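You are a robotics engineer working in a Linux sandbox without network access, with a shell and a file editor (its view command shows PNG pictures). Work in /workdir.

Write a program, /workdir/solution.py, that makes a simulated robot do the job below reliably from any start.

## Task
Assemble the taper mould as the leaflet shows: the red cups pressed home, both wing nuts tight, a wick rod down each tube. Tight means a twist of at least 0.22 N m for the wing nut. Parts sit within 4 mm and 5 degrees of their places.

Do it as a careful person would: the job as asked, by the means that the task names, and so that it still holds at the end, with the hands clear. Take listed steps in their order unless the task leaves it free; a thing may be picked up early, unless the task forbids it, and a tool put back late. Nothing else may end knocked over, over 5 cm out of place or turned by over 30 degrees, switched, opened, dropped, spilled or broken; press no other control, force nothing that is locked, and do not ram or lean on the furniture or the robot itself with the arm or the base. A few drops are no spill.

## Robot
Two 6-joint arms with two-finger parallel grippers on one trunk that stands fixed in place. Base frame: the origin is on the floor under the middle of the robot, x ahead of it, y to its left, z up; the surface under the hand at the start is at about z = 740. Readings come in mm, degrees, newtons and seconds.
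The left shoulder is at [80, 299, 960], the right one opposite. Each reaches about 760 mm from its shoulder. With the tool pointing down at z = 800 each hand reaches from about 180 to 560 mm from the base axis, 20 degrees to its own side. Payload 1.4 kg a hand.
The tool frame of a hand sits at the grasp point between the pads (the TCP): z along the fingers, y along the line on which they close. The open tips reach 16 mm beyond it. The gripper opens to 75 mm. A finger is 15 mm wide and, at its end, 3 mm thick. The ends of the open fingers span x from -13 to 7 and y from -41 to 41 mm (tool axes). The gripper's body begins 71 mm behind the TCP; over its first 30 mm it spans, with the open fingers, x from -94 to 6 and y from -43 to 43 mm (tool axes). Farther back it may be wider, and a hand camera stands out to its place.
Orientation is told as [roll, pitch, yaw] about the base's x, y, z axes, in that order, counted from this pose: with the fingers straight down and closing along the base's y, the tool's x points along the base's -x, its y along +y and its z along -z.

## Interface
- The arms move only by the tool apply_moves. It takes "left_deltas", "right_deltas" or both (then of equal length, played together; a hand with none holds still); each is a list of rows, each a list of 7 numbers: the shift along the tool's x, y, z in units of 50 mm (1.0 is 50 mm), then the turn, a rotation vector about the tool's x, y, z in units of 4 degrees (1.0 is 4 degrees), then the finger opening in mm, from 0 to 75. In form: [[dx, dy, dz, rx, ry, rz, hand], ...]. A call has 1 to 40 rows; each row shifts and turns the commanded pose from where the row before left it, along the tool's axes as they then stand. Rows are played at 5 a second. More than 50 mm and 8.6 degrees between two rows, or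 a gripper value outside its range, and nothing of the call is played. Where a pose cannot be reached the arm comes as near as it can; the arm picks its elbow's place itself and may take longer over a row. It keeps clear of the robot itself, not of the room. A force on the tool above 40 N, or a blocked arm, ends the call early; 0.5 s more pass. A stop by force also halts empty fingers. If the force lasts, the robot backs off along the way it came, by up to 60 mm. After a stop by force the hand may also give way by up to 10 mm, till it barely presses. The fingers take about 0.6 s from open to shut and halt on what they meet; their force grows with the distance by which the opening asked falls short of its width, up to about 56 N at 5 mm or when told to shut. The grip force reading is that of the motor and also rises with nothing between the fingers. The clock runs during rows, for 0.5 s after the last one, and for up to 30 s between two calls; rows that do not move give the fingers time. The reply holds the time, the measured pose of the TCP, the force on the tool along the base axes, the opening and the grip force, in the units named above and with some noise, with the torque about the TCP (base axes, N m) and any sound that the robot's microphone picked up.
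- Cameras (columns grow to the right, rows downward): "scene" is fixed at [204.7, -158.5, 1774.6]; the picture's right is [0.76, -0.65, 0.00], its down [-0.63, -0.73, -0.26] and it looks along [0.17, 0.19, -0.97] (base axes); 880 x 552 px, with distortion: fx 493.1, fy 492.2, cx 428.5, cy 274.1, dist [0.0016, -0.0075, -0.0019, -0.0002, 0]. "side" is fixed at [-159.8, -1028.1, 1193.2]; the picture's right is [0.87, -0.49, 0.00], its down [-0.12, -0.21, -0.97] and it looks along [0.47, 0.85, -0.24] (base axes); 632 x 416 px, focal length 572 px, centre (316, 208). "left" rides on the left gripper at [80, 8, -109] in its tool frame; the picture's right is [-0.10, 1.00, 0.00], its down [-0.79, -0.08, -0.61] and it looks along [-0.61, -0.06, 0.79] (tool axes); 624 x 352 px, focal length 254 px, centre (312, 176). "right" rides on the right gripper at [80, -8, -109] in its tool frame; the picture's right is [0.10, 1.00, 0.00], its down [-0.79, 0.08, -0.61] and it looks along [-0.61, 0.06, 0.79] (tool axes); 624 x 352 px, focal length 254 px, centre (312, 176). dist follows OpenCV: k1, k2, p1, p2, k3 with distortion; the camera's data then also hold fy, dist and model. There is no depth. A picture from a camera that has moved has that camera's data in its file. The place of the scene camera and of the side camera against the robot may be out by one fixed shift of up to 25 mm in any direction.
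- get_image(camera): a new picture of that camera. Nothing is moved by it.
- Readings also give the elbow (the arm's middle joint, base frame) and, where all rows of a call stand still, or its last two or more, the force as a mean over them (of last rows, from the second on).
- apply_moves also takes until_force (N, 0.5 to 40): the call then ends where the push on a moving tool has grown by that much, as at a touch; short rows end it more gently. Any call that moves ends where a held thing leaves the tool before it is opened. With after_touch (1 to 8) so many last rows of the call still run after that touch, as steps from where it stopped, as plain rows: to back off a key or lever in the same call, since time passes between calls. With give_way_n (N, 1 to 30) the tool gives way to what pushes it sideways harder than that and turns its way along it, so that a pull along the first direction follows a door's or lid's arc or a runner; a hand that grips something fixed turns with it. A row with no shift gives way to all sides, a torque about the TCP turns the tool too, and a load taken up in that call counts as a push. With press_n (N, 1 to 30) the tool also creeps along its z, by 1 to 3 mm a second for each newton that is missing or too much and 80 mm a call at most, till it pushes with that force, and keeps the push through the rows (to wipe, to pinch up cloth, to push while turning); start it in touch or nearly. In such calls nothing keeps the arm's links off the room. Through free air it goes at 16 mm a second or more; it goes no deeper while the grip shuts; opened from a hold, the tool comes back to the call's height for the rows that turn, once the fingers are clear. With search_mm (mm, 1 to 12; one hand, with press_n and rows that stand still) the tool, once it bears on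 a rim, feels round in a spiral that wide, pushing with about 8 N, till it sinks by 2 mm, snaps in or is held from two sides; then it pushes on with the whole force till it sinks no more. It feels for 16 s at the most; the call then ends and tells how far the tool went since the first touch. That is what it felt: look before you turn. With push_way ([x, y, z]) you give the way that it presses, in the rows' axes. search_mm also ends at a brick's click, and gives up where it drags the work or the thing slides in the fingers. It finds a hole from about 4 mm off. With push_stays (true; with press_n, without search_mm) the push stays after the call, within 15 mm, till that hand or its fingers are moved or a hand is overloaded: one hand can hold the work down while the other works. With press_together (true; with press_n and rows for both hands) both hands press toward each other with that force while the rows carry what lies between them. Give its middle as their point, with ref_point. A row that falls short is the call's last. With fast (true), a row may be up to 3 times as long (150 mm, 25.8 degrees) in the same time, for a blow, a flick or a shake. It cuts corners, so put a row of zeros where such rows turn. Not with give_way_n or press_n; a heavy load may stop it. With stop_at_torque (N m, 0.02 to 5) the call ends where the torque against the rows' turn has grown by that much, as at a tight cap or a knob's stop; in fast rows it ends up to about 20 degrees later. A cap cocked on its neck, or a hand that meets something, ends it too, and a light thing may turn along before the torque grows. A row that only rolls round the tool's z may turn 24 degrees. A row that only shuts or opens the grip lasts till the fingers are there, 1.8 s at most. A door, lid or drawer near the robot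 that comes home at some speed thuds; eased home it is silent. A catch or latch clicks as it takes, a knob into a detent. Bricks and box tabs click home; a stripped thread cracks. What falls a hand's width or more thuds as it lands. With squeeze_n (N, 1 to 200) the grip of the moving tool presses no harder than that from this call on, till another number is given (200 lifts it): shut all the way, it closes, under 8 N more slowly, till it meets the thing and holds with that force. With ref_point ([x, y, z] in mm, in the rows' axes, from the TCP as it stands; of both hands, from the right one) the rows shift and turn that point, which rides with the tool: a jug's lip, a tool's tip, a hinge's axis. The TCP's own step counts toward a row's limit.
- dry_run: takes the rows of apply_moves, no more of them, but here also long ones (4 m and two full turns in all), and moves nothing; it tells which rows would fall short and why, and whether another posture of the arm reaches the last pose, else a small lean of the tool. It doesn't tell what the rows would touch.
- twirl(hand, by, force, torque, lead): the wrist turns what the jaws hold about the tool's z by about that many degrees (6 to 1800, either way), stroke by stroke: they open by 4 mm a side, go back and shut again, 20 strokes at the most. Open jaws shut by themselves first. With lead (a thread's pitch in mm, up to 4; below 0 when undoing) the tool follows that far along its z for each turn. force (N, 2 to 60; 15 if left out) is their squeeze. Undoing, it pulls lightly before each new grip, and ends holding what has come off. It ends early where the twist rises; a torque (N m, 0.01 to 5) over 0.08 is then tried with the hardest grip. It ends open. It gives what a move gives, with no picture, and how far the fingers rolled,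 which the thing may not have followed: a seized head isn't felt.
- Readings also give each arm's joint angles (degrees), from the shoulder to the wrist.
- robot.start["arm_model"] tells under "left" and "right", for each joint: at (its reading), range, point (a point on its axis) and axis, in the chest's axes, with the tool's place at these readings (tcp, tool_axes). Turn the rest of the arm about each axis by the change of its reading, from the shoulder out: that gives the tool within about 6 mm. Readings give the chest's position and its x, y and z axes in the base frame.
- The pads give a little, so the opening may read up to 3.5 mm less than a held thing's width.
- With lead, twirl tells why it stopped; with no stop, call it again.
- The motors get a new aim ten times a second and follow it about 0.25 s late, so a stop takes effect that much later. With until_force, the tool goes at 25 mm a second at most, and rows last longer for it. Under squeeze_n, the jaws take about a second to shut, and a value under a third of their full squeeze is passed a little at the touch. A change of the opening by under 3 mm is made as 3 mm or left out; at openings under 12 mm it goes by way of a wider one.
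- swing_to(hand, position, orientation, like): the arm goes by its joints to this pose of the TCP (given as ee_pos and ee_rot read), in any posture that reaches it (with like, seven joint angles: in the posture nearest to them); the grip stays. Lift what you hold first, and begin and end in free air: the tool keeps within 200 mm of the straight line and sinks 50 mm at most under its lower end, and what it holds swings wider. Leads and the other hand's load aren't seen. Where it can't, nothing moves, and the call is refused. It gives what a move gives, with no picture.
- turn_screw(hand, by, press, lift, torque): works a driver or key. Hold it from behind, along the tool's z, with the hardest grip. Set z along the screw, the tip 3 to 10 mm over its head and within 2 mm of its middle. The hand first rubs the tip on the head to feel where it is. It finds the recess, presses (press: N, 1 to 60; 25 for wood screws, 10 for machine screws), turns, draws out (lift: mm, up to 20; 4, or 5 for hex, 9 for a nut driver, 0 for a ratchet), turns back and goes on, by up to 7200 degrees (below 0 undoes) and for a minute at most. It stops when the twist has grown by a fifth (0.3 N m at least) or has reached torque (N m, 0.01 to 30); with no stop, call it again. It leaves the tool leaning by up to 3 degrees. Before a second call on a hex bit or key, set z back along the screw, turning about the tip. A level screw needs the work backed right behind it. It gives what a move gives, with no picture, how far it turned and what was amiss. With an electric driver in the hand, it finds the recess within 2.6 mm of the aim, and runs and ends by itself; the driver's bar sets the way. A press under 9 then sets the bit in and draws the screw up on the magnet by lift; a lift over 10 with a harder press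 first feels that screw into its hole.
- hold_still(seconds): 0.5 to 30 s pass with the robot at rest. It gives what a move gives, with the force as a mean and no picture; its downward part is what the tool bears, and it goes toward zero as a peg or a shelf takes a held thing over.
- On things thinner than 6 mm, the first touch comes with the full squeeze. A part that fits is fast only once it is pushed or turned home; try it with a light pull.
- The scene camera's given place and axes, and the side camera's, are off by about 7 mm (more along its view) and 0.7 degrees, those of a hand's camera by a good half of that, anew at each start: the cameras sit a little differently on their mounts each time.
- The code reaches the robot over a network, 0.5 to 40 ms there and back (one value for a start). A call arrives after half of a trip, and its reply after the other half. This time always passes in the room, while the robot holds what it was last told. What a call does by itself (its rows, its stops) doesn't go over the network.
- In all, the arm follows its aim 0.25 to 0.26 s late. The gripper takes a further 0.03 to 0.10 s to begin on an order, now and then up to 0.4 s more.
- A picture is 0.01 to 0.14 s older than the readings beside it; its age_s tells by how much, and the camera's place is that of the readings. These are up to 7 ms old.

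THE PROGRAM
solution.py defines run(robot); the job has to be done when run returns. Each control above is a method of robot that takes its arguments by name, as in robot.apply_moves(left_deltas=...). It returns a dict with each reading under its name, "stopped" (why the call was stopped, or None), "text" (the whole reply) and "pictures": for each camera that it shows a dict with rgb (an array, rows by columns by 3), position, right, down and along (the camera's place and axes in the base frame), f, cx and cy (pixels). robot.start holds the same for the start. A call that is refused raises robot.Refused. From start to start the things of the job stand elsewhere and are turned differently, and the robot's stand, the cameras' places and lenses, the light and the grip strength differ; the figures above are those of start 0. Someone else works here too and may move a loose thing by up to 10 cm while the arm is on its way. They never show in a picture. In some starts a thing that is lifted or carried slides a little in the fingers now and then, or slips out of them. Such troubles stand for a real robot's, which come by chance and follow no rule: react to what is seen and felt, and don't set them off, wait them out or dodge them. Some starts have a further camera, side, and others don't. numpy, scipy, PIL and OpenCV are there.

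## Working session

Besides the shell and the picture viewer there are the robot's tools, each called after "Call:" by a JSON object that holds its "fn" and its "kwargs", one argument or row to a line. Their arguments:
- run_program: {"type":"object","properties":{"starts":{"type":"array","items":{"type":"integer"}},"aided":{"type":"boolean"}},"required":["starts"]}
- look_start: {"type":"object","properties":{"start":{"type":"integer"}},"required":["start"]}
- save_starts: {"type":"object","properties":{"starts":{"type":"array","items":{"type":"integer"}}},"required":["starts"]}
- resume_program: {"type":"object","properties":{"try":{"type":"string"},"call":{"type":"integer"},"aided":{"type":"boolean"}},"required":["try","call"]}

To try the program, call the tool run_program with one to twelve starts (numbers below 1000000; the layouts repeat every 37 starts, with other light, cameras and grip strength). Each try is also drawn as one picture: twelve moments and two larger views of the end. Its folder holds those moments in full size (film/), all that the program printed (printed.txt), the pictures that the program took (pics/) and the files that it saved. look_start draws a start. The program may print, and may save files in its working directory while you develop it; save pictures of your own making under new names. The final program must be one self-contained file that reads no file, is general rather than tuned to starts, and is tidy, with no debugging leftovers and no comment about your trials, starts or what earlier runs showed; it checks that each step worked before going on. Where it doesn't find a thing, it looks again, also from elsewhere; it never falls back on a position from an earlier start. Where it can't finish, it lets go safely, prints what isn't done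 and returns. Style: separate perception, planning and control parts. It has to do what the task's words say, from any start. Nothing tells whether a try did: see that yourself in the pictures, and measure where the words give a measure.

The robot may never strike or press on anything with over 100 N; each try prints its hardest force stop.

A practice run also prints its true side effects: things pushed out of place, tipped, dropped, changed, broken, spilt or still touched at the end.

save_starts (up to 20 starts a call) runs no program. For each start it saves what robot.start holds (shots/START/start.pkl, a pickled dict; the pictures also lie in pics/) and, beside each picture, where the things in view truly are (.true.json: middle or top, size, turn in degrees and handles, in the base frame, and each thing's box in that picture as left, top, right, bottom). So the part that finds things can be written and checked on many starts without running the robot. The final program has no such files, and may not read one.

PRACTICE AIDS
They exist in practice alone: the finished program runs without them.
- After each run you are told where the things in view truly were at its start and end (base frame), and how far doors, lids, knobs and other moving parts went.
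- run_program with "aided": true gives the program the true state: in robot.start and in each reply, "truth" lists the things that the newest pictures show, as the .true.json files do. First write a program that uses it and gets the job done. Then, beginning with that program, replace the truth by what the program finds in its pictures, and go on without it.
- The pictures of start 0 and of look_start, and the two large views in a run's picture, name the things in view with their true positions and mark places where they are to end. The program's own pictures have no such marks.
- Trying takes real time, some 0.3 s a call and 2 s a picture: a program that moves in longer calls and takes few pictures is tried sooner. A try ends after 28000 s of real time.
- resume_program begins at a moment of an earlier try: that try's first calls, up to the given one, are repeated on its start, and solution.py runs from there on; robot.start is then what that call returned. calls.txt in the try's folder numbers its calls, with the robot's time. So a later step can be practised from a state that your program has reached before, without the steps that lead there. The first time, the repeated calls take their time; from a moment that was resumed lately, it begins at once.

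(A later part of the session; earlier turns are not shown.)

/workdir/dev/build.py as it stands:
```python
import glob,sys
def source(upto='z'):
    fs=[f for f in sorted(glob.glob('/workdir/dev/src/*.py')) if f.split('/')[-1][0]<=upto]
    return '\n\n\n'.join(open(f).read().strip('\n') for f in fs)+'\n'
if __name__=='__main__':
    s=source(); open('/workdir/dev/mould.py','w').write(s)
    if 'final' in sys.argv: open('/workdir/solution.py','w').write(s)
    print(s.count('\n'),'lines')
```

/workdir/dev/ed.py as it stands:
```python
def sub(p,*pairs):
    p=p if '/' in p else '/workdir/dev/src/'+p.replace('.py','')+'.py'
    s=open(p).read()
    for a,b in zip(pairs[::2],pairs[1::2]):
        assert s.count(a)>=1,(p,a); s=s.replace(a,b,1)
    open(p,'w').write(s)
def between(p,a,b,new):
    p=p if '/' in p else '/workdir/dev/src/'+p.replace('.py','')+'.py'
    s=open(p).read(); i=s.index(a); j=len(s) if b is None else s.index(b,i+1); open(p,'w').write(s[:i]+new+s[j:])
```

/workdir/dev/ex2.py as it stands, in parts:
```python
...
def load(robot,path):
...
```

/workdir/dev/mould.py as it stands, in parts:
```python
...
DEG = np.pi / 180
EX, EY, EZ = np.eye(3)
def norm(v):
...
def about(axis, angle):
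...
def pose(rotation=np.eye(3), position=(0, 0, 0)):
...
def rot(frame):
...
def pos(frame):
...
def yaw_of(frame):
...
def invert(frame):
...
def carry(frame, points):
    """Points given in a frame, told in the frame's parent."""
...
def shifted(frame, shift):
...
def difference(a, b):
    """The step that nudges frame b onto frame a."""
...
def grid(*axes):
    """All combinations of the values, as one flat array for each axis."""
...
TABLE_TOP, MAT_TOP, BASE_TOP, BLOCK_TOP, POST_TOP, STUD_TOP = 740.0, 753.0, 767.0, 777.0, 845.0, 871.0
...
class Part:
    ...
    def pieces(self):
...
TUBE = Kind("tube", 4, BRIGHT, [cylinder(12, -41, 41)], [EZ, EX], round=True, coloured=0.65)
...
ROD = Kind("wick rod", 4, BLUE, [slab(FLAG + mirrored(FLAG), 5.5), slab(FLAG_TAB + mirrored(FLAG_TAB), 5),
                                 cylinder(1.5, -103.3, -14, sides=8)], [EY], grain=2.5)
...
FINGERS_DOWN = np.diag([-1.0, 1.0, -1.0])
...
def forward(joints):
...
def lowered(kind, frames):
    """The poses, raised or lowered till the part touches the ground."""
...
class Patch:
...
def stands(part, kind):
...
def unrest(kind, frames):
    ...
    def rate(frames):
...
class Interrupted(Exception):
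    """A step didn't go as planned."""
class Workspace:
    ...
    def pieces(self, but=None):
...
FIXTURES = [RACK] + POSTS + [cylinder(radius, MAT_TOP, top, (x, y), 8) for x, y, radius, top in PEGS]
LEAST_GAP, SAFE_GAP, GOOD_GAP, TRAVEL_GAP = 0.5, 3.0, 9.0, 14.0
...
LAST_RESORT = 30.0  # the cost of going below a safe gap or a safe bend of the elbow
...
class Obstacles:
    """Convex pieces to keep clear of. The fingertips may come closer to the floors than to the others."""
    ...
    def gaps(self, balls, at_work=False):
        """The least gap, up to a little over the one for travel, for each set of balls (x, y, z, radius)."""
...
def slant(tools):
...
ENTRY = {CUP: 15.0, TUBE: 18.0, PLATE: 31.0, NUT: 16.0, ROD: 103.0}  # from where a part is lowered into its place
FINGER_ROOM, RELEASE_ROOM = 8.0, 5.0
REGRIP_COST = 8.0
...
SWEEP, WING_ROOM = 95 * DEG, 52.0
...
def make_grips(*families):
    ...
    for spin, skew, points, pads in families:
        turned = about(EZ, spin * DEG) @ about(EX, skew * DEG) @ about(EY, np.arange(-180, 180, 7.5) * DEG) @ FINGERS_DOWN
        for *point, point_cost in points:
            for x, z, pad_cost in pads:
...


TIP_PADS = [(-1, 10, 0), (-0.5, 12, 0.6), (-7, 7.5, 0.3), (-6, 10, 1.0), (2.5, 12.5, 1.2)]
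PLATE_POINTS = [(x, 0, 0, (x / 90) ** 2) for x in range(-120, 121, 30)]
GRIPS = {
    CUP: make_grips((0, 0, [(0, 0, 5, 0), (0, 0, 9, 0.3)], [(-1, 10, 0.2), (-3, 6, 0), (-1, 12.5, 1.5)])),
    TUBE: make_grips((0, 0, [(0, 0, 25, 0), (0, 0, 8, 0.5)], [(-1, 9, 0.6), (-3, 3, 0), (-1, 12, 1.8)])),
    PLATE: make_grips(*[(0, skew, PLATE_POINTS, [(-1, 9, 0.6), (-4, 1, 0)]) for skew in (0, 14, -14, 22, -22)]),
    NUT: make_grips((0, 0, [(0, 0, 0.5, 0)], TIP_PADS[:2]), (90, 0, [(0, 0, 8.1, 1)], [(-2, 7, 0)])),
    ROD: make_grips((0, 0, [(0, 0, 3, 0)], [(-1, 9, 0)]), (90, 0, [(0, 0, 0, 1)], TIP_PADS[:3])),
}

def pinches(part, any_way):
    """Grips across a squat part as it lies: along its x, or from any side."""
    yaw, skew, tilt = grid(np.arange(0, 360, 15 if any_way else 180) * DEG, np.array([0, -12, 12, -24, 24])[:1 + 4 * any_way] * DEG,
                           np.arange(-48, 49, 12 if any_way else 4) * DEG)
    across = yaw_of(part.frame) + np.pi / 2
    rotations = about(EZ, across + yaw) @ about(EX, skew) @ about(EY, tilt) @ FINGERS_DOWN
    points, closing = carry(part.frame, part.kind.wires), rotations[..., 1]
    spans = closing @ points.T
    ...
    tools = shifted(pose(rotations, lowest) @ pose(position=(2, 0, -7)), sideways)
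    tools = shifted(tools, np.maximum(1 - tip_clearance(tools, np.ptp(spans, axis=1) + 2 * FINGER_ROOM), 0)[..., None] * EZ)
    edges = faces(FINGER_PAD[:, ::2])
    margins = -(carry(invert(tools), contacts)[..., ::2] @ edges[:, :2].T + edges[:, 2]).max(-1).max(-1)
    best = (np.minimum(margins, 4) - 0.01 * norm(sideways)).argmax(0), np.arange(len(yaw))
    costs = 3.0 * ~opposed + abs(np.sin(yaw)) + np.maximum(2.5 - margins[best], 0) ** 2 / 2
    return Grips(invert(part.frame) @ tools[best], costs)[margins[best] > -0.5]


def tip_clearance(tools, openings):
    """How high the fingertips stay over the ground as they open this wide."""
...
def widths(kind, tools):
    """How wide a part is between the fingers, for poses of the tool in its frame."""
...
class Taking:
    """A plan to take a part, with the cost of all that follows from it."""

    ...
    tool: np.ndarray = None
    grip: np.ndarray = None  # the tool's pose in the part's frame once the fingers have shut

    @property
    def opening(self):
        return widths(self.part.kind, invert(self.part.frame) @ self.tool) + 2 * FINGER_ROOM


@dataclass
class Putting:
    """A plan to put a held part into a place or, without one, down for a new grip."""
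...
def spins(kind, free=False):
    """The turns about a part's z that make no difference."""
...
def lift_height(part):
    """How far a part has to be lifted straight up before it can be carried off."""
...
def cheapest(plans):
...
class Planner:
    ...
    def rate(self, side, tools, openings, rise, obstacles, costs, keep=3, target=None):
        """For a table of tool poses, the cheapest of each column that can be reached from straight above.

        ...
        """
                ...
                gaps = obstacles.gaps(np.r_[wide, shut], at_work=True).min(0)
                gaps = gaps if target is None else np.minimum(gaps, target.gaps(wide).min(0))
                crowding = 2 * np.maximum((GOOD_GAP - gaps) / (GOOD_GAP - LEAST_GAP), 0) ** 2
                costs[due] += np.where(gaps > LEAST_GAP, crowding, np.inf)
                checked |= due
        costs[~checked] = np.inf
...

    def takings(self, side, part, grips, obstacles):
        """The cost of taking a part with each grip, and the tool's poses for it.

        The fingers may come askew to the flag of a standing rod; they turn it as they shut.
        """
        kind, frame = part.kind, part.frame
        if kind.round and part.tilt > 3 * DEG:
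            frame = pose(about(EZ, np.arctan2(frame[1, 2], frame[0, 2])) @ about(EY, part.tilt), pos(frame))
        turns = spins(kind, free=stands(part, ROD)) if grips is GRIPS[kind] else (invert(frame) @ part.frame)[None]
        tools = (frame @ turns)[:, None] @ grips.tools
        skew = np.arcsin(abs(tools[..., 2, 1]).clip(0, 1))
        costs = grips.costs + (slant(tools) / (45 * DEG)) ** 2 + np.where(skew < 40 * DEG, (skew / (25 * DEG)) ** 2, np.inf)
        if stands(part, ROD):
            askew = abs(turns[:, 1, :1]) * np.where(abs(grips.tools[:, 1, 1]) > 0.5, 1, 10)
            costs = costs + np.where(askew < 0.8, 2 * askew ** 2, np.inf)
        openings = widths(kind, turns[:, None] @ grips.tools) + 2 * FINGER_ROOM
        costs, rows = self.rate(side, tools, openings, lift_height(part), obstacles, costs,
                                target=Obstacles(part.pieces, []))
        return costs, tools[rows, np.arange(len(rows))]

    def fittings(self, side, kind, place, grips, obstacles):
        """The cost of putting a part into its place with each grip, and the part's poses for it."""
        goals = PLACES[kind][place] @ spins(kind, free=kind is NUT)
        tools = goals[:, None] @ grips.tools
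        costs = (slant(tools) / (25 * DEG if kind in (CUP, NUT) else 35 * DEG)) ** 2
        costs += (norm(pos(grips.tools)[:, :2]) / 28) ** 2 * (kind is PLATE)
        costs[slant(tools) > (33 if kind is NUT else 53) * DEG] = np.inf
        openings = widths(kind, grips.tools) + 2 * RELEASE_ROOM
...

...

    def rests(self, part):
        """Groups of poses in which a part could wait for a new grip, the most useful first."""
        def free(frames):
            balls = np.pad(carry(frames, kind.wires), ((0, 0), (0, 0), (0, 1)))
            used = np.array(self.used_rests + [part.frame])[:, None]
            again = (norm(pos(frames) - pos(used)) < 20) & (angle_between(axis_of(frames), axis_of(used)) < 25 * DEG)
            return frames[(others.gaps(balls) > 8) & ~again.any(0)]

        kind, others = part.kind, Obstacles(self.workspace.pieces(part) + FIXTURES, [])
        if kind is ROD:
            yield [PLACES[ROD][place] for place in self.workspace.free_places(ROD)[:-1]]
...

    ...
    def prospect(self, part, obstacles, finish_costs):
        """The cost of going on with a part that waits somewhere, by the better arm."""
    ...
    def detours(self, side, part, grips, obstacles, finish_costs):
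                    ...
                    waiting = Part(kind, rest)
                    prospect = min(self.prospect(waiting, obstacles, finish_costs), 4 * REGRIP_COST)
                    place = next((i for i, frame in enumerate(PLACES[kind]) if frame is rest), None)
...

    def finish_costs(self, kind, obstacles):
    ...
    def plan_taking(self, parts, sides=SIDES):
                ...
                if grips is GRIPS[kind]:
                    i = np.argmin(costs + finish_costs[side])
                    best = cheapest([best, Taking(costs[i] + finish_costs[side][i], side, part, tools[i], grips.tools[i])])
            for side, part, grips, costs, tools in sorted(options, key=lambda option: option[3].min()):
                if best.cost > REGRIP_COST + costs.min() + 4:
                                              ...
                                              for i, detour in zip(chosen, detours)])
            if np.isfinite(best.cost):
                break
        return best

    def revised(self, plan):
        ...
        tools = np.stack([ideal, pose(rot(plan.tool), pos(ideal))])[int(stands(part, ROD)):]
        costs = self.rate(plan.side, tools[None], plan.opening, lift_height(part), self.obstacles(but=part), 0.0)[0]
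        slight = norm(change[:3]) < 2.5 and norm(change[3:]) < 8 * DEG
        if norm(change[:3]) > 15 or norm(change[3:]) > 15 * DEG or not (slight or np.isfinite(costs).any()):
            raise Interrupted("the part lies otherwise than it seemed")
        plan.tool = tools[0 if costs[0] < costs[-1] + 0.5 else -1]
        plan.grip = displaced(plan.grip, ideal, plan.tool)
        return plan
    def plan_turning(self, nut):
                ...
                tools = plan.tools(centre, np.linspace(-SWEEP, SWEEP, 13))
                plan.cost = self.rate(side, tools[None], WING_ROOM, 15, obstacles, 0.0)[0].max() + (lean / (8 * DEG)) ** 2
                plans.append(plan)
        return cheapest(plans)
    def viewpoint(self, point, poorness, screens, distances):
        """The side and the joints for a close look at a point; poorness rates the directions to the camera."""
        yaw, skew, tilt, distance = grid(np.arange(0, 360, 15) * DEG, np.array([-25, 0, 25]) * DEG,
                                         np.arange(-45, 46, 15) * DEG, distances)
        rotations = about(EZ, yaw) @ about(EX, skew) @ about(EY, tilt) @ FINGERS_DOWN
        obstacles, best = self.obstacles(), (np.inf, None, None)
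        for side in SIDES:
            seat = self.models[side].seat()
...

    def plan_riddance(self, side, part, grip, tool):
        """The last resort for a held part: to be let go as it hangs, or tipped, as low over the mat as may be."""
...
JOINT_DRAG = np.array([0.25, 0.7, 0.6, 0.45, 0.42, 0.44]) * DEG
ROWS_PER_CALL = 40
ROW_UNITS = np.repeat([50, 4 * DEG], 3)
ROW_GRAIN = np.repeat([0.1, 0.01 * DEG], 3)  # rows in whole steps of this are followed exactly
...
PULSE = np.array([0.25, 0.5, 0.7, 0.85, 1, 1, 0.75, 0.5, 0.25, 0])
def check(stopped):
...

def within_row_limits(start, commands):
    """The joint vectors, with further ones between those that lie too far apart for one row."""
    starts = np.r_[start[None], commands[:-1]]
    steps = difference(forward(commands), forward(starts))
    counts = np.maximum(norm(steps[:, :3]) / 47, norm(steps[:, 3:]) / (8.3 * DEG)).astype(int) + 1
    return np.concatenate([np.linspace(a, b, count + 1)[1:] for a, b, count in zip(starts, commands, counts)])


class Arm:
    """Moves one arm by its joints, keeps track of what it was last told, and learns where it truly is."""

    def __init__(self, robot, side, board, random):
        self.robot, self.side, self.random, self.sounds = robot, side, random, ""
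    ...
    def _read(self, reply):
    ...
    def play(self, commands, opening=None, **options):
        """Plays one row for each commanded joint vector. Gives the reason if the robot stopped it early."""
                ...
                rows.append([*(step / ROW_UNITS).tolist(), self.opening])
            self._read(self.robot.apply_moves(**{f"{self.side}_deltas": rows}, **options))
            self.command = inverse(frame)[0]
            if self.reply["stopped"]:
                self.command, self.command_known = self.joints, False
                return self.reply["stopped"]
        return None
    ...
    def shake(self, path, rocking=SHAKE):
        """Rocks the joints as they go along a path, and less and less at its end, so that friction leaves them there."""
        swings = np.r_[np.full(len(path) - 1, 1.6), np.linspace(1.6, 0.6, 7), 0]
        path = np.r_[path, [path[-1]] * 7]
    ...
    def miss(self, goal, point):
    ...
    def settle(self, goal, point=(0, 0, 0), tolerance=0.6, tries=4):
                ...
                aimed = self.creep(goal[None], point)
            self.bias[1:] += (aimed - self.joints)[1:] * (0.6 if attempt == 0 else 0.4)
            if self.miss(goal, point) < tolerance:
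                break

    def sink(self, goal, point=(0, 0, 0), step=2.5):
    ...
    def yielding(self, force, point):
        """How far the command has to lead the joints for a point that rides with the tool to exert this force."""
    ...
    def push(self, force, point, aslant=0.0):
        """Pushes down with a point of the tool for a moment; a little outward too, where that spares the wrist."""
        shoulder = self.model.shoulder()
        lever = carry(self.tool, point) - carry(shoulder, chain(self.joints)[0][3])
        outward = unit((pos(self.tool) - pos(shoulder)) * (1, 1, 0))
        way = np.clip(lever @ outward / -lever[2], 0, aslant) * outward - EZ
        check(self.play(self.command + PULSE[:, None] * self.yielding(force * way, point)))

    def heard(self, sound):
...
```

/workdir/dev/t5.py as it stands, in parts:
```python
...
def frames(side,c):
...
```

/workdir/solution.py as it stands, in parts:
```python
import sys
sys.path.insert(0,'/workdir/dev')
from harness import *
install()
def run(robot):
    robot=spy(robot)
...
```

```bash
cd /workdir/dev; python3 - <<'EOF'
from ed import *
sub('i_plans','FINGER_ROOM, RELEASE_ROOM = 8.0, 5.0','FINGER_ROOM, TIGHT_ROOM, RELEASE_ROOM = 8.0, 4.0, 5.0  # between each open finger and the part',
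'''        turned = about(EZ, spin * DEG) @ about(EX, skew * DEG) @ about(EY, np.arange(-180, 180, 7.5) * DEG) @ FINGERS_DOWN
''','''        tilts = np.arange(-180, 180, 7.5) * DEG
        turned = about(EZ, spin * DEG) @ about(EX, skew * DEG) @ about(EY, tilts) @ FINGERS_DOWN
''',
'''PLATE_POINTS =''','''EDGE_PADS = [(4.3, 14.2, 2.5), (1, 13.8, 2), (-3.8, 12.4, 2)]  # for a flag that lies flat
PLATE_POINTS =''','(90, 0, [(0, 0, 0, 1)], TIP_PADS[:3])),','(90, 0, [(0, 0, 0, 1)], TIP_PADS[:3] + EDGE_PADS)),',
'''    yaw, skew, tilt = grid(np.arange(0, 360, 15 if any_way else 180) * DEG, np.array([0, -12, 12, -24, 24])[:1 + 4 * any_way] * DEG,
                           np.arange(-48, 49, 12 if any_way else 4) * DEG)
    across = yaw_of(part.frame) + np.pi / 2
    rotations = about(EZ, across + yaw) @ about(EX, skew) @ about(EY, tilt) @ FINGERS_DOWN
''','''    yaw, skew, tilt = (grid(range(0, 360, 15), (0, -12, 12, -24, 24), range(-48, 49, 12)) if any_way
                       else grid((0, 180), [0], range(-48, 49, 4)))
    rotations = tool_attitudes(yaw + yaw_of(part.frame) / DEG + 90, skew, tilt)
''','''    tools = shifted(tools, np.maximum(1 - tip_clearance(tools, np.ptp(spans, axis=1) + 2 * FINGER_ROOM), 0)[..., None] * EZ)
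''','''    clearances = tip_clearance(tools, np.ptp(spans, axis=1) + 2 * FINGER_ROOM)
    tools = shifted(tools, np.maximum(1 - clearances, 0)[..., None] * EZ)
''','abs(np.sin(yaw))','abs(np.sin(yaw * DEG))',
'''def pinches(part, any_way):''','''def tool_attitudes(yaw, skew, tilt):
    """The tool's orientations for angles in degrees: its heading, then how it leans along its y and its x."""
    return about(EZ, yaw * DEG) @ about(EX, skew * DEG) @ about(EY, tilt * DEG) @ FINGERS_DOWN


def pinches(part, any_way):''',
'''    grip: np.ndarray = None  # the tool's pose in the part's frame once the fingers have shut

    @property
    def opening(self):
        return widths(self.part.kind, invert(self.part.frame) @ self.tool) + 2 * FINGER_ROOM
''','''    grip: np.ndarray = None  # the tool's pose in the part's frame once the fingers have shut
    room: float = FINGER_ROOM

    @property
    def opening(self):
        return widths(self.part.kind, invert(self.part.frame) @ self.tool) + 2 * self.room
''','''                gaps = gaps if target is None else np.minimum(gaps, target.gaps(wide).min(0))
                crowding = 2 * np.maximum((GOOD_GAP - gaps) / (GOOD_GAP - LEAST_GAP), 0) ** 2
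                costs[due] += np.where(gaps > LEAST_GAP, crowding, np.inf)
''','''                costs[due] += crowding(gaps if target is None else np.minimum(gaps, target.gaps(wide).min(0)))
''')
between('i_plans','    def takings(self','    def fittings(self','''    def takings(self, side, part, grips, obstacles):
        """The cost of taking a part with each grip, and the tool's poses for it.

        Either end of a lying tube may become its top. The fingers may come askew to the flag of a standing rod;
        they turn it as they shut.
        """
        kind, frame = part.kind, part.frame
        if kind.round and part.tilt > 3 * DEG:
            frame = pose(about(EZ, np.arctan2(frame[1, 2], frame[0, 2])) @ about(EY, part.tilt), pos(frame))
        turns = spins(kind, free=stands(part, ROD)) if grips is GRIPS[kind] else (invert(frame) @ part.frame)[None]
        if kind is TUBE and not stands(part, TUBE):
            turns = np.r_[turns, turns @ pose(about(EX, np.pi))]
        tools = (frame @ turns)[:, None] @ grips.tools
        skew = np.arcsin(abs(tools[..., 2, 1]).clip(0, 1))
        costs = np.where(skew < 40 * DEG, (skew / (25 * DEG)) ** 2 + (slant(tools) / (45 * DEG)) ** 2, np.inf)
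        if stands(part, ROD):
            askew = abs(turns[:, 1, :1]) * np.where(abs(grips.tools[:, 1, 1]) > 0.5, 1, 10)
            costs += np.where(askew < 0.8, 2 * askew ** 2, np.inf)
        sizes, best = widths(kind, turns[:, None] @ grips.tools), (np.full(len(grips.costs), np.inf), 0)
        for room, penalty in ROOMS:
            if best[0].min() > LAST_RESORT:
                rated = self.rate(side, tools, sizes + 2 * room, lift_height(part), obstacles,
                                  costs + grips.costs + penalty, target=Obstacles(part.pieces, []))
                best = np.minimum(best[0], rated[0]), np.where(rated[0] < best[0], rated[1], best[1])
        return best[0], tools[best[1], np.arange(len(grips.costs))]

''')
sub('i_plans','FINGER_ROOM, TIGHT_ROOM, RELEASE_ROOM = 8.0, 4.0, 5.0  # between each open finger and the part',
'''FINGER_ROOM, RELEASE_ROOM = 8.0, 5.0  # between each open finger and the part
ROOMS = ((FINGER_ROOM, 0.0), (FINGER_ROOM / 2, LAST_RESORT))  # for taking a part, with their costs''',
'''        def free(frames):
            balls = np.pad(carry(frames, kind.wires), ((0, 0), (0, 0), (0, 1)))
''','''        def free(frames):
''','''            return frames[(others.gaps(balls) > 8) & ~again.any(0)]

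        kind, others = part.kind, Obstacles(self.workspace.pieces(part) + FIXTURES, [])
''','''            return frames[self.has_room(part, frames) & ~again.any(0)]

        kind = part.kind
''','''    def rests(self, part):''','''    def has_room(self, part, frames):
        balls = np.pad(carry(frames, part.kind.wires), ((0, 0), (0, 0), (0, 1)))
        return Obstacles(self.workspace.pieces(part) + FIXTURES, []).gaps(balls) > 8

    def rests(self, part):''','prospect = min(self.prospect(waiting, obstacles, finish_costs), 4 * REGRIP_COST)','prospect = min(self.prospect(waiting, obstacles, finish_costs), 2 * LAST_RESORT)',
'''                    i = np.argmin(costs + finish_costs[side])
                    best = cheapest([best, Taking(costs[i] + finish_costs[side][i], side, part, tools[i], grips.tools[i])])
''','''                    totals = costs + finish_costs[side]
                    i = totals.argmin()
                    best = cheapest([best, Taking(totals[i], side, part, tools[i], grips.tools[i])])
''','''            if np.isfinite(best.cost):
                break
''','''            if best.cost < LAST_RESORT:
                break
''','''        costs = self.rate(plan.side, tools[None], plan.opening, lift_height(part), self.obstacles(but=part), 0.0)[0]
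        slight = norm(change[:3]) < 2.5 and norm(change[3:]) < 8 * DEG
        if norm(change[:3]) > 15 or norm(change[3:]) > 15 * DEG or not (slight or np.isfinite(costs).any()):
            raise Interrupted("the part lies otherwise than it seemed")
        plan.tool = tools[0 if costs[0] < costs[-1] + 0.5 else -1]
''','''        rooms, penalties = np.array(ROOMS).T[..., None]
        costs, rows = self.rate(plan.side, np.stack([tools, tools]), plan.opening + 2 * (rooms - plan.room),
                                lift_height(part), self.obstacles(but=part), penalties)
        slight = norm(change[:3]) < 2.5 and norm(change[3:]) < 8 * DEG
        worse = costs.min() > LAST_RESORT * (1 + plan.cost // LAST_RESORT)
        if norm(change[:3]) > 15 or norm(change[3:]) > 15 * DEG or (worse and not slight):
            raise Interrupted("the part lies otherwise than it seemed")
        chosen = 0 if costs[0] < costs[-1] + 0.5 else -1
        plan.tool, plan.room = tools[chosen], rooms[rows[chosen], 0]
''','''                plan.cost = self.rate(side, tools[None], WING_ROOM, 15, obstacles, 0.0)[0].max() + (lean / (8 * DEG)) ** 2
''','''                plan.cost = self.rate(side, tools[None], WING_ROOM, 15, obstacles, (lean / (8 * DEG)) ** 2)[0].max()
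''','''        yaw, skew, tilt, distance = grid(np.arange(0, 360, 15) * DEG, np.array([-25, 0, 25]) * DEG,
                                         np.arange(-45, 46, 15) * DEG, distances)
        rotations = about(EZ, yaw) @ about(EX, skew) @ about(EY, tilt) @ FINGERS_DOWN
        obstacles, best = self.obstacles(), (np.inf, None, None)
''','''        *angles, distance = grid(range(0, 360, 15), (-25, 0, 25), range(-45, 46, 15), distances)
        rotations, obstacles, best = tool_attitudes(*angles), self.obstacles(), (2 * LAST_RESORT, None, None)
''')
between('i_plans','    def plan_riddance',None,'''    def plan_riddance(self, side, part, grip):
        """The last resort for a held part: to be let go over a free spot, so that it falls and topples least."""
        kind, spots = part.kind, np.array(self.spots(part))
        rotations = tool_attitudes(*grid(range(0, 360, 15), (-25, 0, 25), range(-45, 46, 15)))[:, None] @ rot(grip).T
        goals = lowered(kind, pose(rotations, spots - rotations @ kind.middle).reshape(-1, 4, 4))
        opening = widths(kind, grip) + 2 * RELEASE_ROOM
        goals = shifted(goals, np.maximum(3 - tip_clearance(goals @ grip, opening), 0)[:, None] * EZ)
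        costs = ((carry(goals, kind.middle)[:, 2] - MAT_TOP) / 4 + unrest(kind, goals) / (30 * DEG)
                 + (slant(goals @ grip) / (45 * DEG)) ** 2 + LAST_RESORT * ~self.has_room(part, goals))
        cost, row = self.rate(side, (goals @ grip)[:, None], opening, 30, self.obstacles(but=part), costs[:, None], 60)
        return Putting(cost[0], goals[row[0] if np.isfinite(cost[0]) else costs.argmin()])
''')
# ---- arm
between('m_arm','def within_row_limits','class Arm:','''def within_row_limits(start, commands):
    """The joint vectors, with further ones between those that lie too far apart for one row."""
    while True:
        starts = np.r_[start[None], commands[:-1]]
        steps = difference(forward(commands), forward(starts))
        counts = np.maximum(norm(steps[:, :3]) / 48, norm(steps[:, 3:]) / (8.4 * DEG)).astype(int) + 1
        if counts.max() == 1:
            return commands
        commands = np.concatenate([np.linspace(a, b, count + 1)[1:] for a, b, count in zip(starts, commands, counts)])


''')
sub('m_arm','''ROWS_PER_CALL = 40
''','''MOST_BIAS, MOST_MISS = 1.2 * DEG, 12.0
ROWS_PER_CALL = 40
''','''            self._read(self.robot.apply_moves(**{f"{self.side}_deltas": rows}, **options))
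''','''            try:
                self._read(self.robot.apply_moves(**{f"{self.side}_deltas": rows}, **options))
            except self.robot.Refused as refusal:
                return str(refusal)
''','''            self.bias[1:] += (aimed - self.joints)[1:] * (0.6 if attempt == 0 else 0.4)
            if self.miss(goal, point) < tolerance:
                break
''','''            if self.miss(goal, point) > MOST_MISS:
                raise Interrupted("something is in the hand's way")
            self.bias[1:] += (aimed - self.joints)[1:] * (0.6 if attempt == 0 else 0.4)
            self.bias = np.clip(self.bias, -MOST_BIAS, MOST_BIAS)
            if self.miss(goal, point) < tolerance:
                break
''','''        """Rocks the joints as they go along a path, and less and less at its end, so that friction leaves them there."""
''','''        """Rocks the joints as they go along a path, less and less at its end, so that friction leaves them there."""
''','''        """Pushes down with a point of the tool for a moment; a little outward too, where that spares the wrist."""
''','''        """Pushes down with a point of the tool for a moment; a little outward too, where that spares the wrist.

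        Gives the reason if the robot stopped the push.
        """
''','''        check(self.play(self.command + PULSE[:, None] * self.yielding(force * way, point)))
''','''        return self.play(self.command + PULSE[:, None] * self.yielding(force * way, point))
''')
EOF
python3 build.py; grep -n "^def \|^[A-Z]" t14.py | head -20; (OMP_NUM_THREADS=1 timeout 550 python3 t17.py $(seq 0 2 36) > ../tmp/p0.txt 2>&1 &  OMP_NUM_THREADS=1 timeout 550 python3 t17.py $(seq 1 2 36) > ../tmp/p1.txt 2>&1; wait); sort -n ../tmp/p0.txt ../tmp/p1.txt
```

```text
2652 lines
4:NAME={'cup':CUP,'tube':TUBE,'nut':NUT,'rod':ROD,'plate':PLATE}
5:def kind_of(t): return next((k for n,k in NAME.items() if n in t['name']),None)
6:def centre(p):
8:def compare(W,T,views=None,tol=12):
19:def prep(v):
0 [460  30] C: r0>0 l0>0 l38>53 l36>31sL l40>53 T: l8>8 l8>8 l15>15 l23>23 P: r26>26 sk14 off0 N: r36>46s l7>8 r0>0sL r48>45s r0>0 R: r45>45#3 r30>30#2 r23>23#1 r15>15#0 6s
1 [510  30] C: l0>0 l15>15 l23>23 l30>30 T: l8>8 l15>15 l23>23 l30>30 P: l33>33 sk14 off121s[104  41]-90 l26>26 sk14 off42 N: r0>0sL r48>45s l7>8 r24>24sL l48>45s r15>15 R: l53>53#3 r53>53#2 r38>38#1 r38>38#0 6s
2 [460 -20] C: r0>0 l0>0 l0>0 l23>23 T: l8>8 l15>15 l23>23 r8>8sL r37>53 P: r26>26 sk14 off0 N: r12>51s r0>0 r48>38sL l48>45s l7>8 R: r30>30#3 r23>23#2 r15>15#1 r30>30#0 8s
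3 [510 -20] C: l0>0 r0>0 l23>23 l40>53 T: l8>8 r15>15 r0>0sL l45>45 l30>60s r15>15 P: r40>40 sk14 off62s[104  42]90 l26>26 sk14 off42 N: r44>43s l7>8 r48>44s r7>8 R: r53>53#3 r38>38#2 r30>30#1 r38>38#0 8s
4 [510 -20] C: r8>8 l0>0 l30>30 l49>49sL l38>42s r22>23 T: l15>15 l23>23 r30>30 l38>38 P: r22>22 sk22 off63s[104 -42]-90 r33>33 sk14 off43 N: r0>0sL r48>45s l15>15 r36>36sL r48>45s r7>8 R: r45>45#3 r38>38#2 r30>30#1 r38>38#0 10s
5 [ 460 -120] C: r0>0 r0>0 r0>0 l23>23 T: r0>0 l23>23 l38>53 FAIL[([214, 395], 90)] P: r20>20 sk14 off1 N: r40>42s r0>0 r8>8sL r48>45s l15>15 R: r23>23#3 r15>15#2 r15>15#1 r30>30#0 6s
6 [ 510 -120] C: r0>0 r30>30 l23>23 l38>38 T: r8>8 l23>23 l30>30 l45>45 P: r33>33 sk14 off1 N: r4>4sL r48>45s r7>8 r48>44s l22>23 R: r30>30#3 r23>23#2 r23>23#1 r38>38#0 5s
7 [510  80] C: l0>0 l0>0 l15>15 l30>58s r15>15 T: l8>8 l15>15 l15>15 l30>30 P: l47>47 sk14 off34s[104  41]-90 l26>26 sk14 off42 N: l48>45s r15>15 r12>2sL r48>45s l7>8 R: l53>53#3 r53>53#2 r45>45#1 r38>38#0 7s
8 [460 -20] C: r0>0 l0>0 l27>48s r0>0 l38>38sL r38>42s r0>0 T: l8>8 r8>8 l15>15 l30>30 P: r26>26 sk14 off0 N: r27>35s l7>8 r0>0sL l48>45s r7>8 R: r38>38#3 r30>30#2 r23>23#1 r30>30#0 10s
9 [510 -70] C: l15>15 l38>38 l38>38 r15>49s r0>0 T: r15>15 l23>23 l38>38 l30>30 P: r47>47 sk14 off34s[104 -42]90 r26>26 sk14 off42 N: r48>45s r7>8 r24>24sL r48>45s l22>23 R: r38>38#3 r30>30#2 r23>23#1 r38>38#0 7s
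10 [460  30] C: l0>0 l0>0 r0>0 l23>23 T: l8>8 l8>8 r15>15 l15>15 P: l33>33 sk14 off1 N: r8>8sL l48>45s r7>8 r8>8sL r48>45s l7>8 R: l53>53#3 r38>38#2 r30>30#1 r30>30#0 6s
11 [410 -20] C: r0>0 l0>0 r0>0 l0>0 T: l0>0 l15>15 l38>53 l38>53 P: r23>23 sk0 off0 N: r0>0sL r32>50s r0>0 r17>18sL r48>45s l0>0 R: r23>23#3 r15>15#2 r15>15#1 r8>8#0 8s
12 [ 510 -120] C: r0>0 r0>0 l38>38 l45>45 T: r15>15 l30>30 r38>38 l53>53 P: r22>22 sk22 off57 N: r48>45s r7>8 r20>0sL l48>45s r22>23 R: r30>30#3 r23>23#2 r30>30#1 r45>45#0 5s
13 [510 -20] C: l0>0 l23>23 l38>38 l23>48s r15>15 T: r15>15 l15>15 l23>23 l0>0sL l38>53 P: r22>22 sk22 off123 N: r4>47s l15>15 r12>12sL r48>45s r15>15 R: r53>53#3 r45>45#2 r38>38#1 r45>45#0 8s
14 [510  30] C: l0>0 l0>0 l15>15 l30>30 T: l8>8 l15>15 l8>8sL l52>38 l0>0sL l38>53 P: l20>20 sk14 off65s[104  42]90 l26>26 sk14 off42 N: r48>36s l7>8 r12>12sL r48>45s r7>8 R: r53>53#3 r38>38#2 r30>30#1 r30>30#0 10s
15 [460 -20] C: l0>0 l0>0 l8>8 l30>30 T: l23>23 l38>53 l38>53 l30>60s r15>15 P: r26>26 sk14 off60s[104  42]90 l26>26 sk14 off42 N: r8>8sL r48>45s l7>8 l40>6sL r48>45s r7>8 R: r45>45#3 r30>30#2 r23>23#1 r30>30#0 8s
16 [460  30] C: l0>0 l0>0 l8>8 l0>0 T: l0>0 l8>8 l15>15 l38>53 P: l26>26 sk14 off0 N: r0>0sL r48>45s l7>8 r12>12sL r48>45s r7>8 R: l45>45#3 r45>45#2 r38>38#1 r30>30#0 6s
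17 [510 -70] C: r0>0 r23>23 l23>23 l38>38 T: r8>8 l23>23 l38>38 l30>30 P: r22>22 sk22 off33s[104   0]-90 r33>33 sk14 off1 N: r48>45s r7>8 r24>24sL r48>45s l22>23 R: r38>38#3 r30>30#2 r23>23#1 r38>38#0 5s
18 [510  30] C: l0>0 l0>0 l15>15 l27>57s r15>15 T: l8>8 l15>15 l23>23 l30>30 P: l22>22 sk22 off63s[104  42]90 l33>33 sk14 off43 N: r8>8sL r48>45s l7>8 r0>0sL r48>45s r15>15 R: l53>53#3 r53>53#2 r38>38#1 r38>38#0 8s
19 [ 460 -120] C: r0>0 r0>0 l15>15 l45>45 T: r23>23 l23>23 l30>30 l40>53 P: r20>20 sk14 off1 N: r36>36sL l48>45s r7>8 r48>14sL l48>45s l15>15 R: r23>23#3 r15>15#2 r15>15#1 r30>30#0 6s
20 [510 -70] C: r0>0 l15>15 l23>23 l45>45sL r40>53 T: r15>15 r15>15 l23>23 l38>53 P: r33>33 sk14 off1 N: r48>45s l15>15 r40>0sL r48>45s r7>8 R: r38>38#3 r30>30#2 r23>23#1 r38>38#0 6s
21 [410  30] C: l0>0 l0>0 l0>0 l27>48s r0>0 T: l0>0 r0>0 l0>0 l8>8 P: l30>30 sk0 off0 N: l48>34s l8>8 r16>3sL r36>49s r0>0 R: r38>38#3 r23>23#2 r15>15#1 r15>15#0 8s
22 [460  30] C: l0>0 l0>0 l23>23 l15>21sL r47>45 T: l8>8 l8>8 l15>15 l0>0sL l37>53 P: l33>33 sk14 off1 N: r0>0sL r48>45s l7>8 r48>39s r0>0 R: r45>45#3 r38>38#2 r23>23#1 r30>30#0 8s
23 [510 -70] C: l15>15 l23>23 r23>23 l38>38 T: r15>15 l23>23 l38>38 l8>8sL r52>38 P: r22>22 sk22 off57 N: r36>46s l15>15 r17>45s r7>8 R: r38>38#3 r30>30#2 r23>23#1 r38>38#0 5s
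24 [510  80] C: l0>0 l0>0 l15>15 l30>50s l30>30 T: l15>15 l15>15 l38>38 l38>53 P: l22>22 sk22 off63s[104  42]90 l33>33 sk14 off43 N: r17>17sL r48>45s l7>8 r12>12sL r44>43s r22>23 R: l45>45#3 r45>45#0 l38>38#2 r53>53#1 r45>45#0 7s
25 [410 -70] C: l0>0 r0>0 l8>8 l38>40sL r22>23sL l45>45 T: l0>0 l8>8 l15>15 r23>27sL l45>45 P: r15>15 sk0 off0 N: r12>12sL r48>39s l0>0 l48>40s r0>0 R: r23>23#3 r15>15#2 r8>8#1 r8>8#0 12s
26 [510  30] C: l0>0 l0>0 l23>23 l23>22s r0>0 T: l15>15 l15>15 l23>23 r8>8sL r37>53 P: l20>20 sk14 off125s[104  42]90 l33>33 sk14 off43 N: r36>49s l8>8 r48>44s r7>8 R: r53>53#3 r45>45#2 r38>38#1 r38>38#0 9s
27 [ 460 -120] C: r0>0 l15>15 l30>30 l38>38 T: r0>0 l15>15 l30>30 l8>8sL l37>53 P: r20>20 sk14 off1 N: r33>31s r0>0 r24>24sL l48>45s r15>15 R: r23>23#3 r15>15#2 r15>15#1 r30>30#0 7s
28 [510 -70] C: r0>0 r0>0 r15>15 l23>23 T: l23>23 l30>30 l40>53 l8>8sL r52>38 P: r33>33 sk14 off1 N: r28>28sL l48>45s r7>8 r36>47s l15>15 R: r30>30#3 r23>23#2 r23>23#1 r38>38#0 7s
29 [510 -20] C: l0>0 l40>53 l27>48s r0>0 l40>38sL r15>56s l15>15 T: l8>8 l15>15 l23>23 l0>0sL l38>53 P: r20>20 sk14 off65s[104 -42]-90 r26>26 sk14 off42 N: r8>47s l7>8 r8>8sL r48>45s r7>8 R: r45>45#3 r38>38#2 r30>30#1 r30>30#0 11s
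30 [ 460 -120] C: r0>0 l15>15 r30>30 l53>53 T: r0>0 l23>23 l30>30 r30>30sL r37>53 P: r23>23 sk0 off0 N: r48>45s r0>0 r27>42s r15>15 R: r23>23#3 r15>15#2 r15>15#1 r30>30#0 7s
31 [410 -70] C: l0>0 r0>0 l0>0 r29>50s r0>0 T: r0>0 l0>0 l8>8 l23>23 P: r23>23 sk0 off0 N: r4>4sL l48>45s l0>0 r24>14sL r48>45s r0>0 R: r23>23#3 r15>15#2 r15>15#1 r8>8#0 10s
32 [510 -70] C: r0>0 r23>23 l38>38 l23>23 T: l23>23 l38>38 l45>45 l53>53 P: r22>22 sk22 off63s[104 -42]-90 r33>33 sk14 off43 N: r0>0sL r48>45s r7>8 r36>17sL r48>45s l22>23 R: r38>38#3 r30>30#2 r30>30#1 r45>45#0 6s
33 [510  30] C: l0>0 r0>0 l23>23 l38>38 T: l15>15 l23>23 l23>23 l45>45s r15>15 P: l22>22 sk22 off123 N: r36>41s l8>8 l44>34sL r48>45s r15>15 R: r53>53#3 r45>45#2 r38>38#1 r38>38#0 7s
34 [510  80] C: l0>0 l0>0 l15>15 l30>30 T: l15>15 l15>15 l23>23 l30>30 P: l22>22 sk22 off63s[104  42]90 l33>33 sk14 off43 N: r24>24sL r48>45s l7>8 r49>39sL r48>45s r22>23 R: l53>53#3 r38>38#0 l38>38#2 r45>45#1 r45>45#0 7s
35 [460 -20] C: r0>0 l0>0 r0>0 l15>15sL r47>45 T: l8>8 l15>15 l23>23 l30>30 P: r26>26 sk14 off0 N: r44>49s r7>8 r0>0sL l48>39s l0>0 R: r30>30#3 r23>23#2 r15>15#1 r23>23#0 6s
36 [460  30] C: l0>0 l0>0 l0>0 l41>57s r7>8 T: l8>8 l8>8 l15>15 l30>30 P: l33>33 sk14 off1 N: r8>47s l7>8 r28>28sL l48>45s r7>8 R: l53>53#3 r45>45#2 r38>38#1 r30>30#0 7s
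```

```bash
cd /workdir/dev; ls ../shots/5/pics; python3 - <<'EOF'
import cv2,json,numpy as np
ims=[]
for cam in('scene','left'):
    T=json.load(open(f'/workdir/shots/5/pics/000_{cam}.true.json')); T=T['things'] if isinstance(T,dict) else T
    im=cv2.imread(f'/workdir/shots/5/pics/000_{cam}.png')
    for t in T:
        if 'tube' in t['name']: print(cam,t)
    ims.append(cv2.resize(im,(1100,int(im.shape[0]*1100/im.shape[1]))))
cv2.imwrite('/workdir/tmp/a.png',np.vstack(ims))
EOF
```

```text
000_left.json
000_left.png
000_left.true.json
000_right.json
000_right.png
000_right.true.json
000_scene.json
000_scene.png
000_scene.true.json
000_side.json
000_side.png
000_side.true.json
scene {'name': 'mould tube', 'centre': [279.0, 289.0, 752.0], 'size': [24.0, 24.0, 82.0], 'yaw': -128.0, 'tilt': 90, 'foot_top_z': [737.0, 766.0], 'box': [581, 99, 600, 148]}
scene {'name': 'mould tube', 'centre': [377.0, -109.0, 794.0], 'size': [24.0, 24.0, 82.0], 'yaw': -175.0, 'tilt': 0, 'foot_top_z': [753.0, 835.0], 'box': [411, 260, 427, 287]}
scene {'name': 'mould tube', 'centre': [674.0, 275.0, 752.0], 'size': [24.0, 24.0, 82.0], 'yaw': -65.0, 'tilt': 90, 'foot_top_z': [737.0, 766.0], 'box': [688, 301, 741, 341]}
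scene {'name': 'mould tube', 'centre': [342.0, 196.0, 794.0], 'size': [24.0, 24.0, 82.0], 'yaw': -67.0, 'tilt': 0, 'foot_top_z': [753.0, 835.0], 'box': [558, 151, 583, 184]}
left {'name': 'mould tube', 'centre': [279.0, 289.0, 752.0], 'size': [24.0, 24.0, 82.0], 'yaw': -128.0, 'tilt': 90, 'foot_top_z': [737.0, 766.0], 'box': [427, 0, 492, 65]}
left {'name': 'mould tube', 'centre': [377.0, -109.0, 794.0], 'size': [24.0, 24.0, 82.0], 'yaw': -175.0, 'tilt': 0, 'foot_top_z': [753.0, 835.0], 'box': [182, 132, 214, 174]}
left {'name': 'mould tube', 'centre': [674.0, 275.0, 752.0], 'size': [24.0, 24.0, 82.0], 'yaw': -65.0, 'tilt': 90, 'foot_top_z': [737.0, 766.0]}
left {'name': 'mould tube', 'centre': [342.0, 196.0, 794.0], 'size': [24.0, 24.0, 82.0], 'yaw': -67.0, 'tilt': 0, 'foot_top_z': [753.0, 835.0], 'box': [377, 81, 409, 123]}
```

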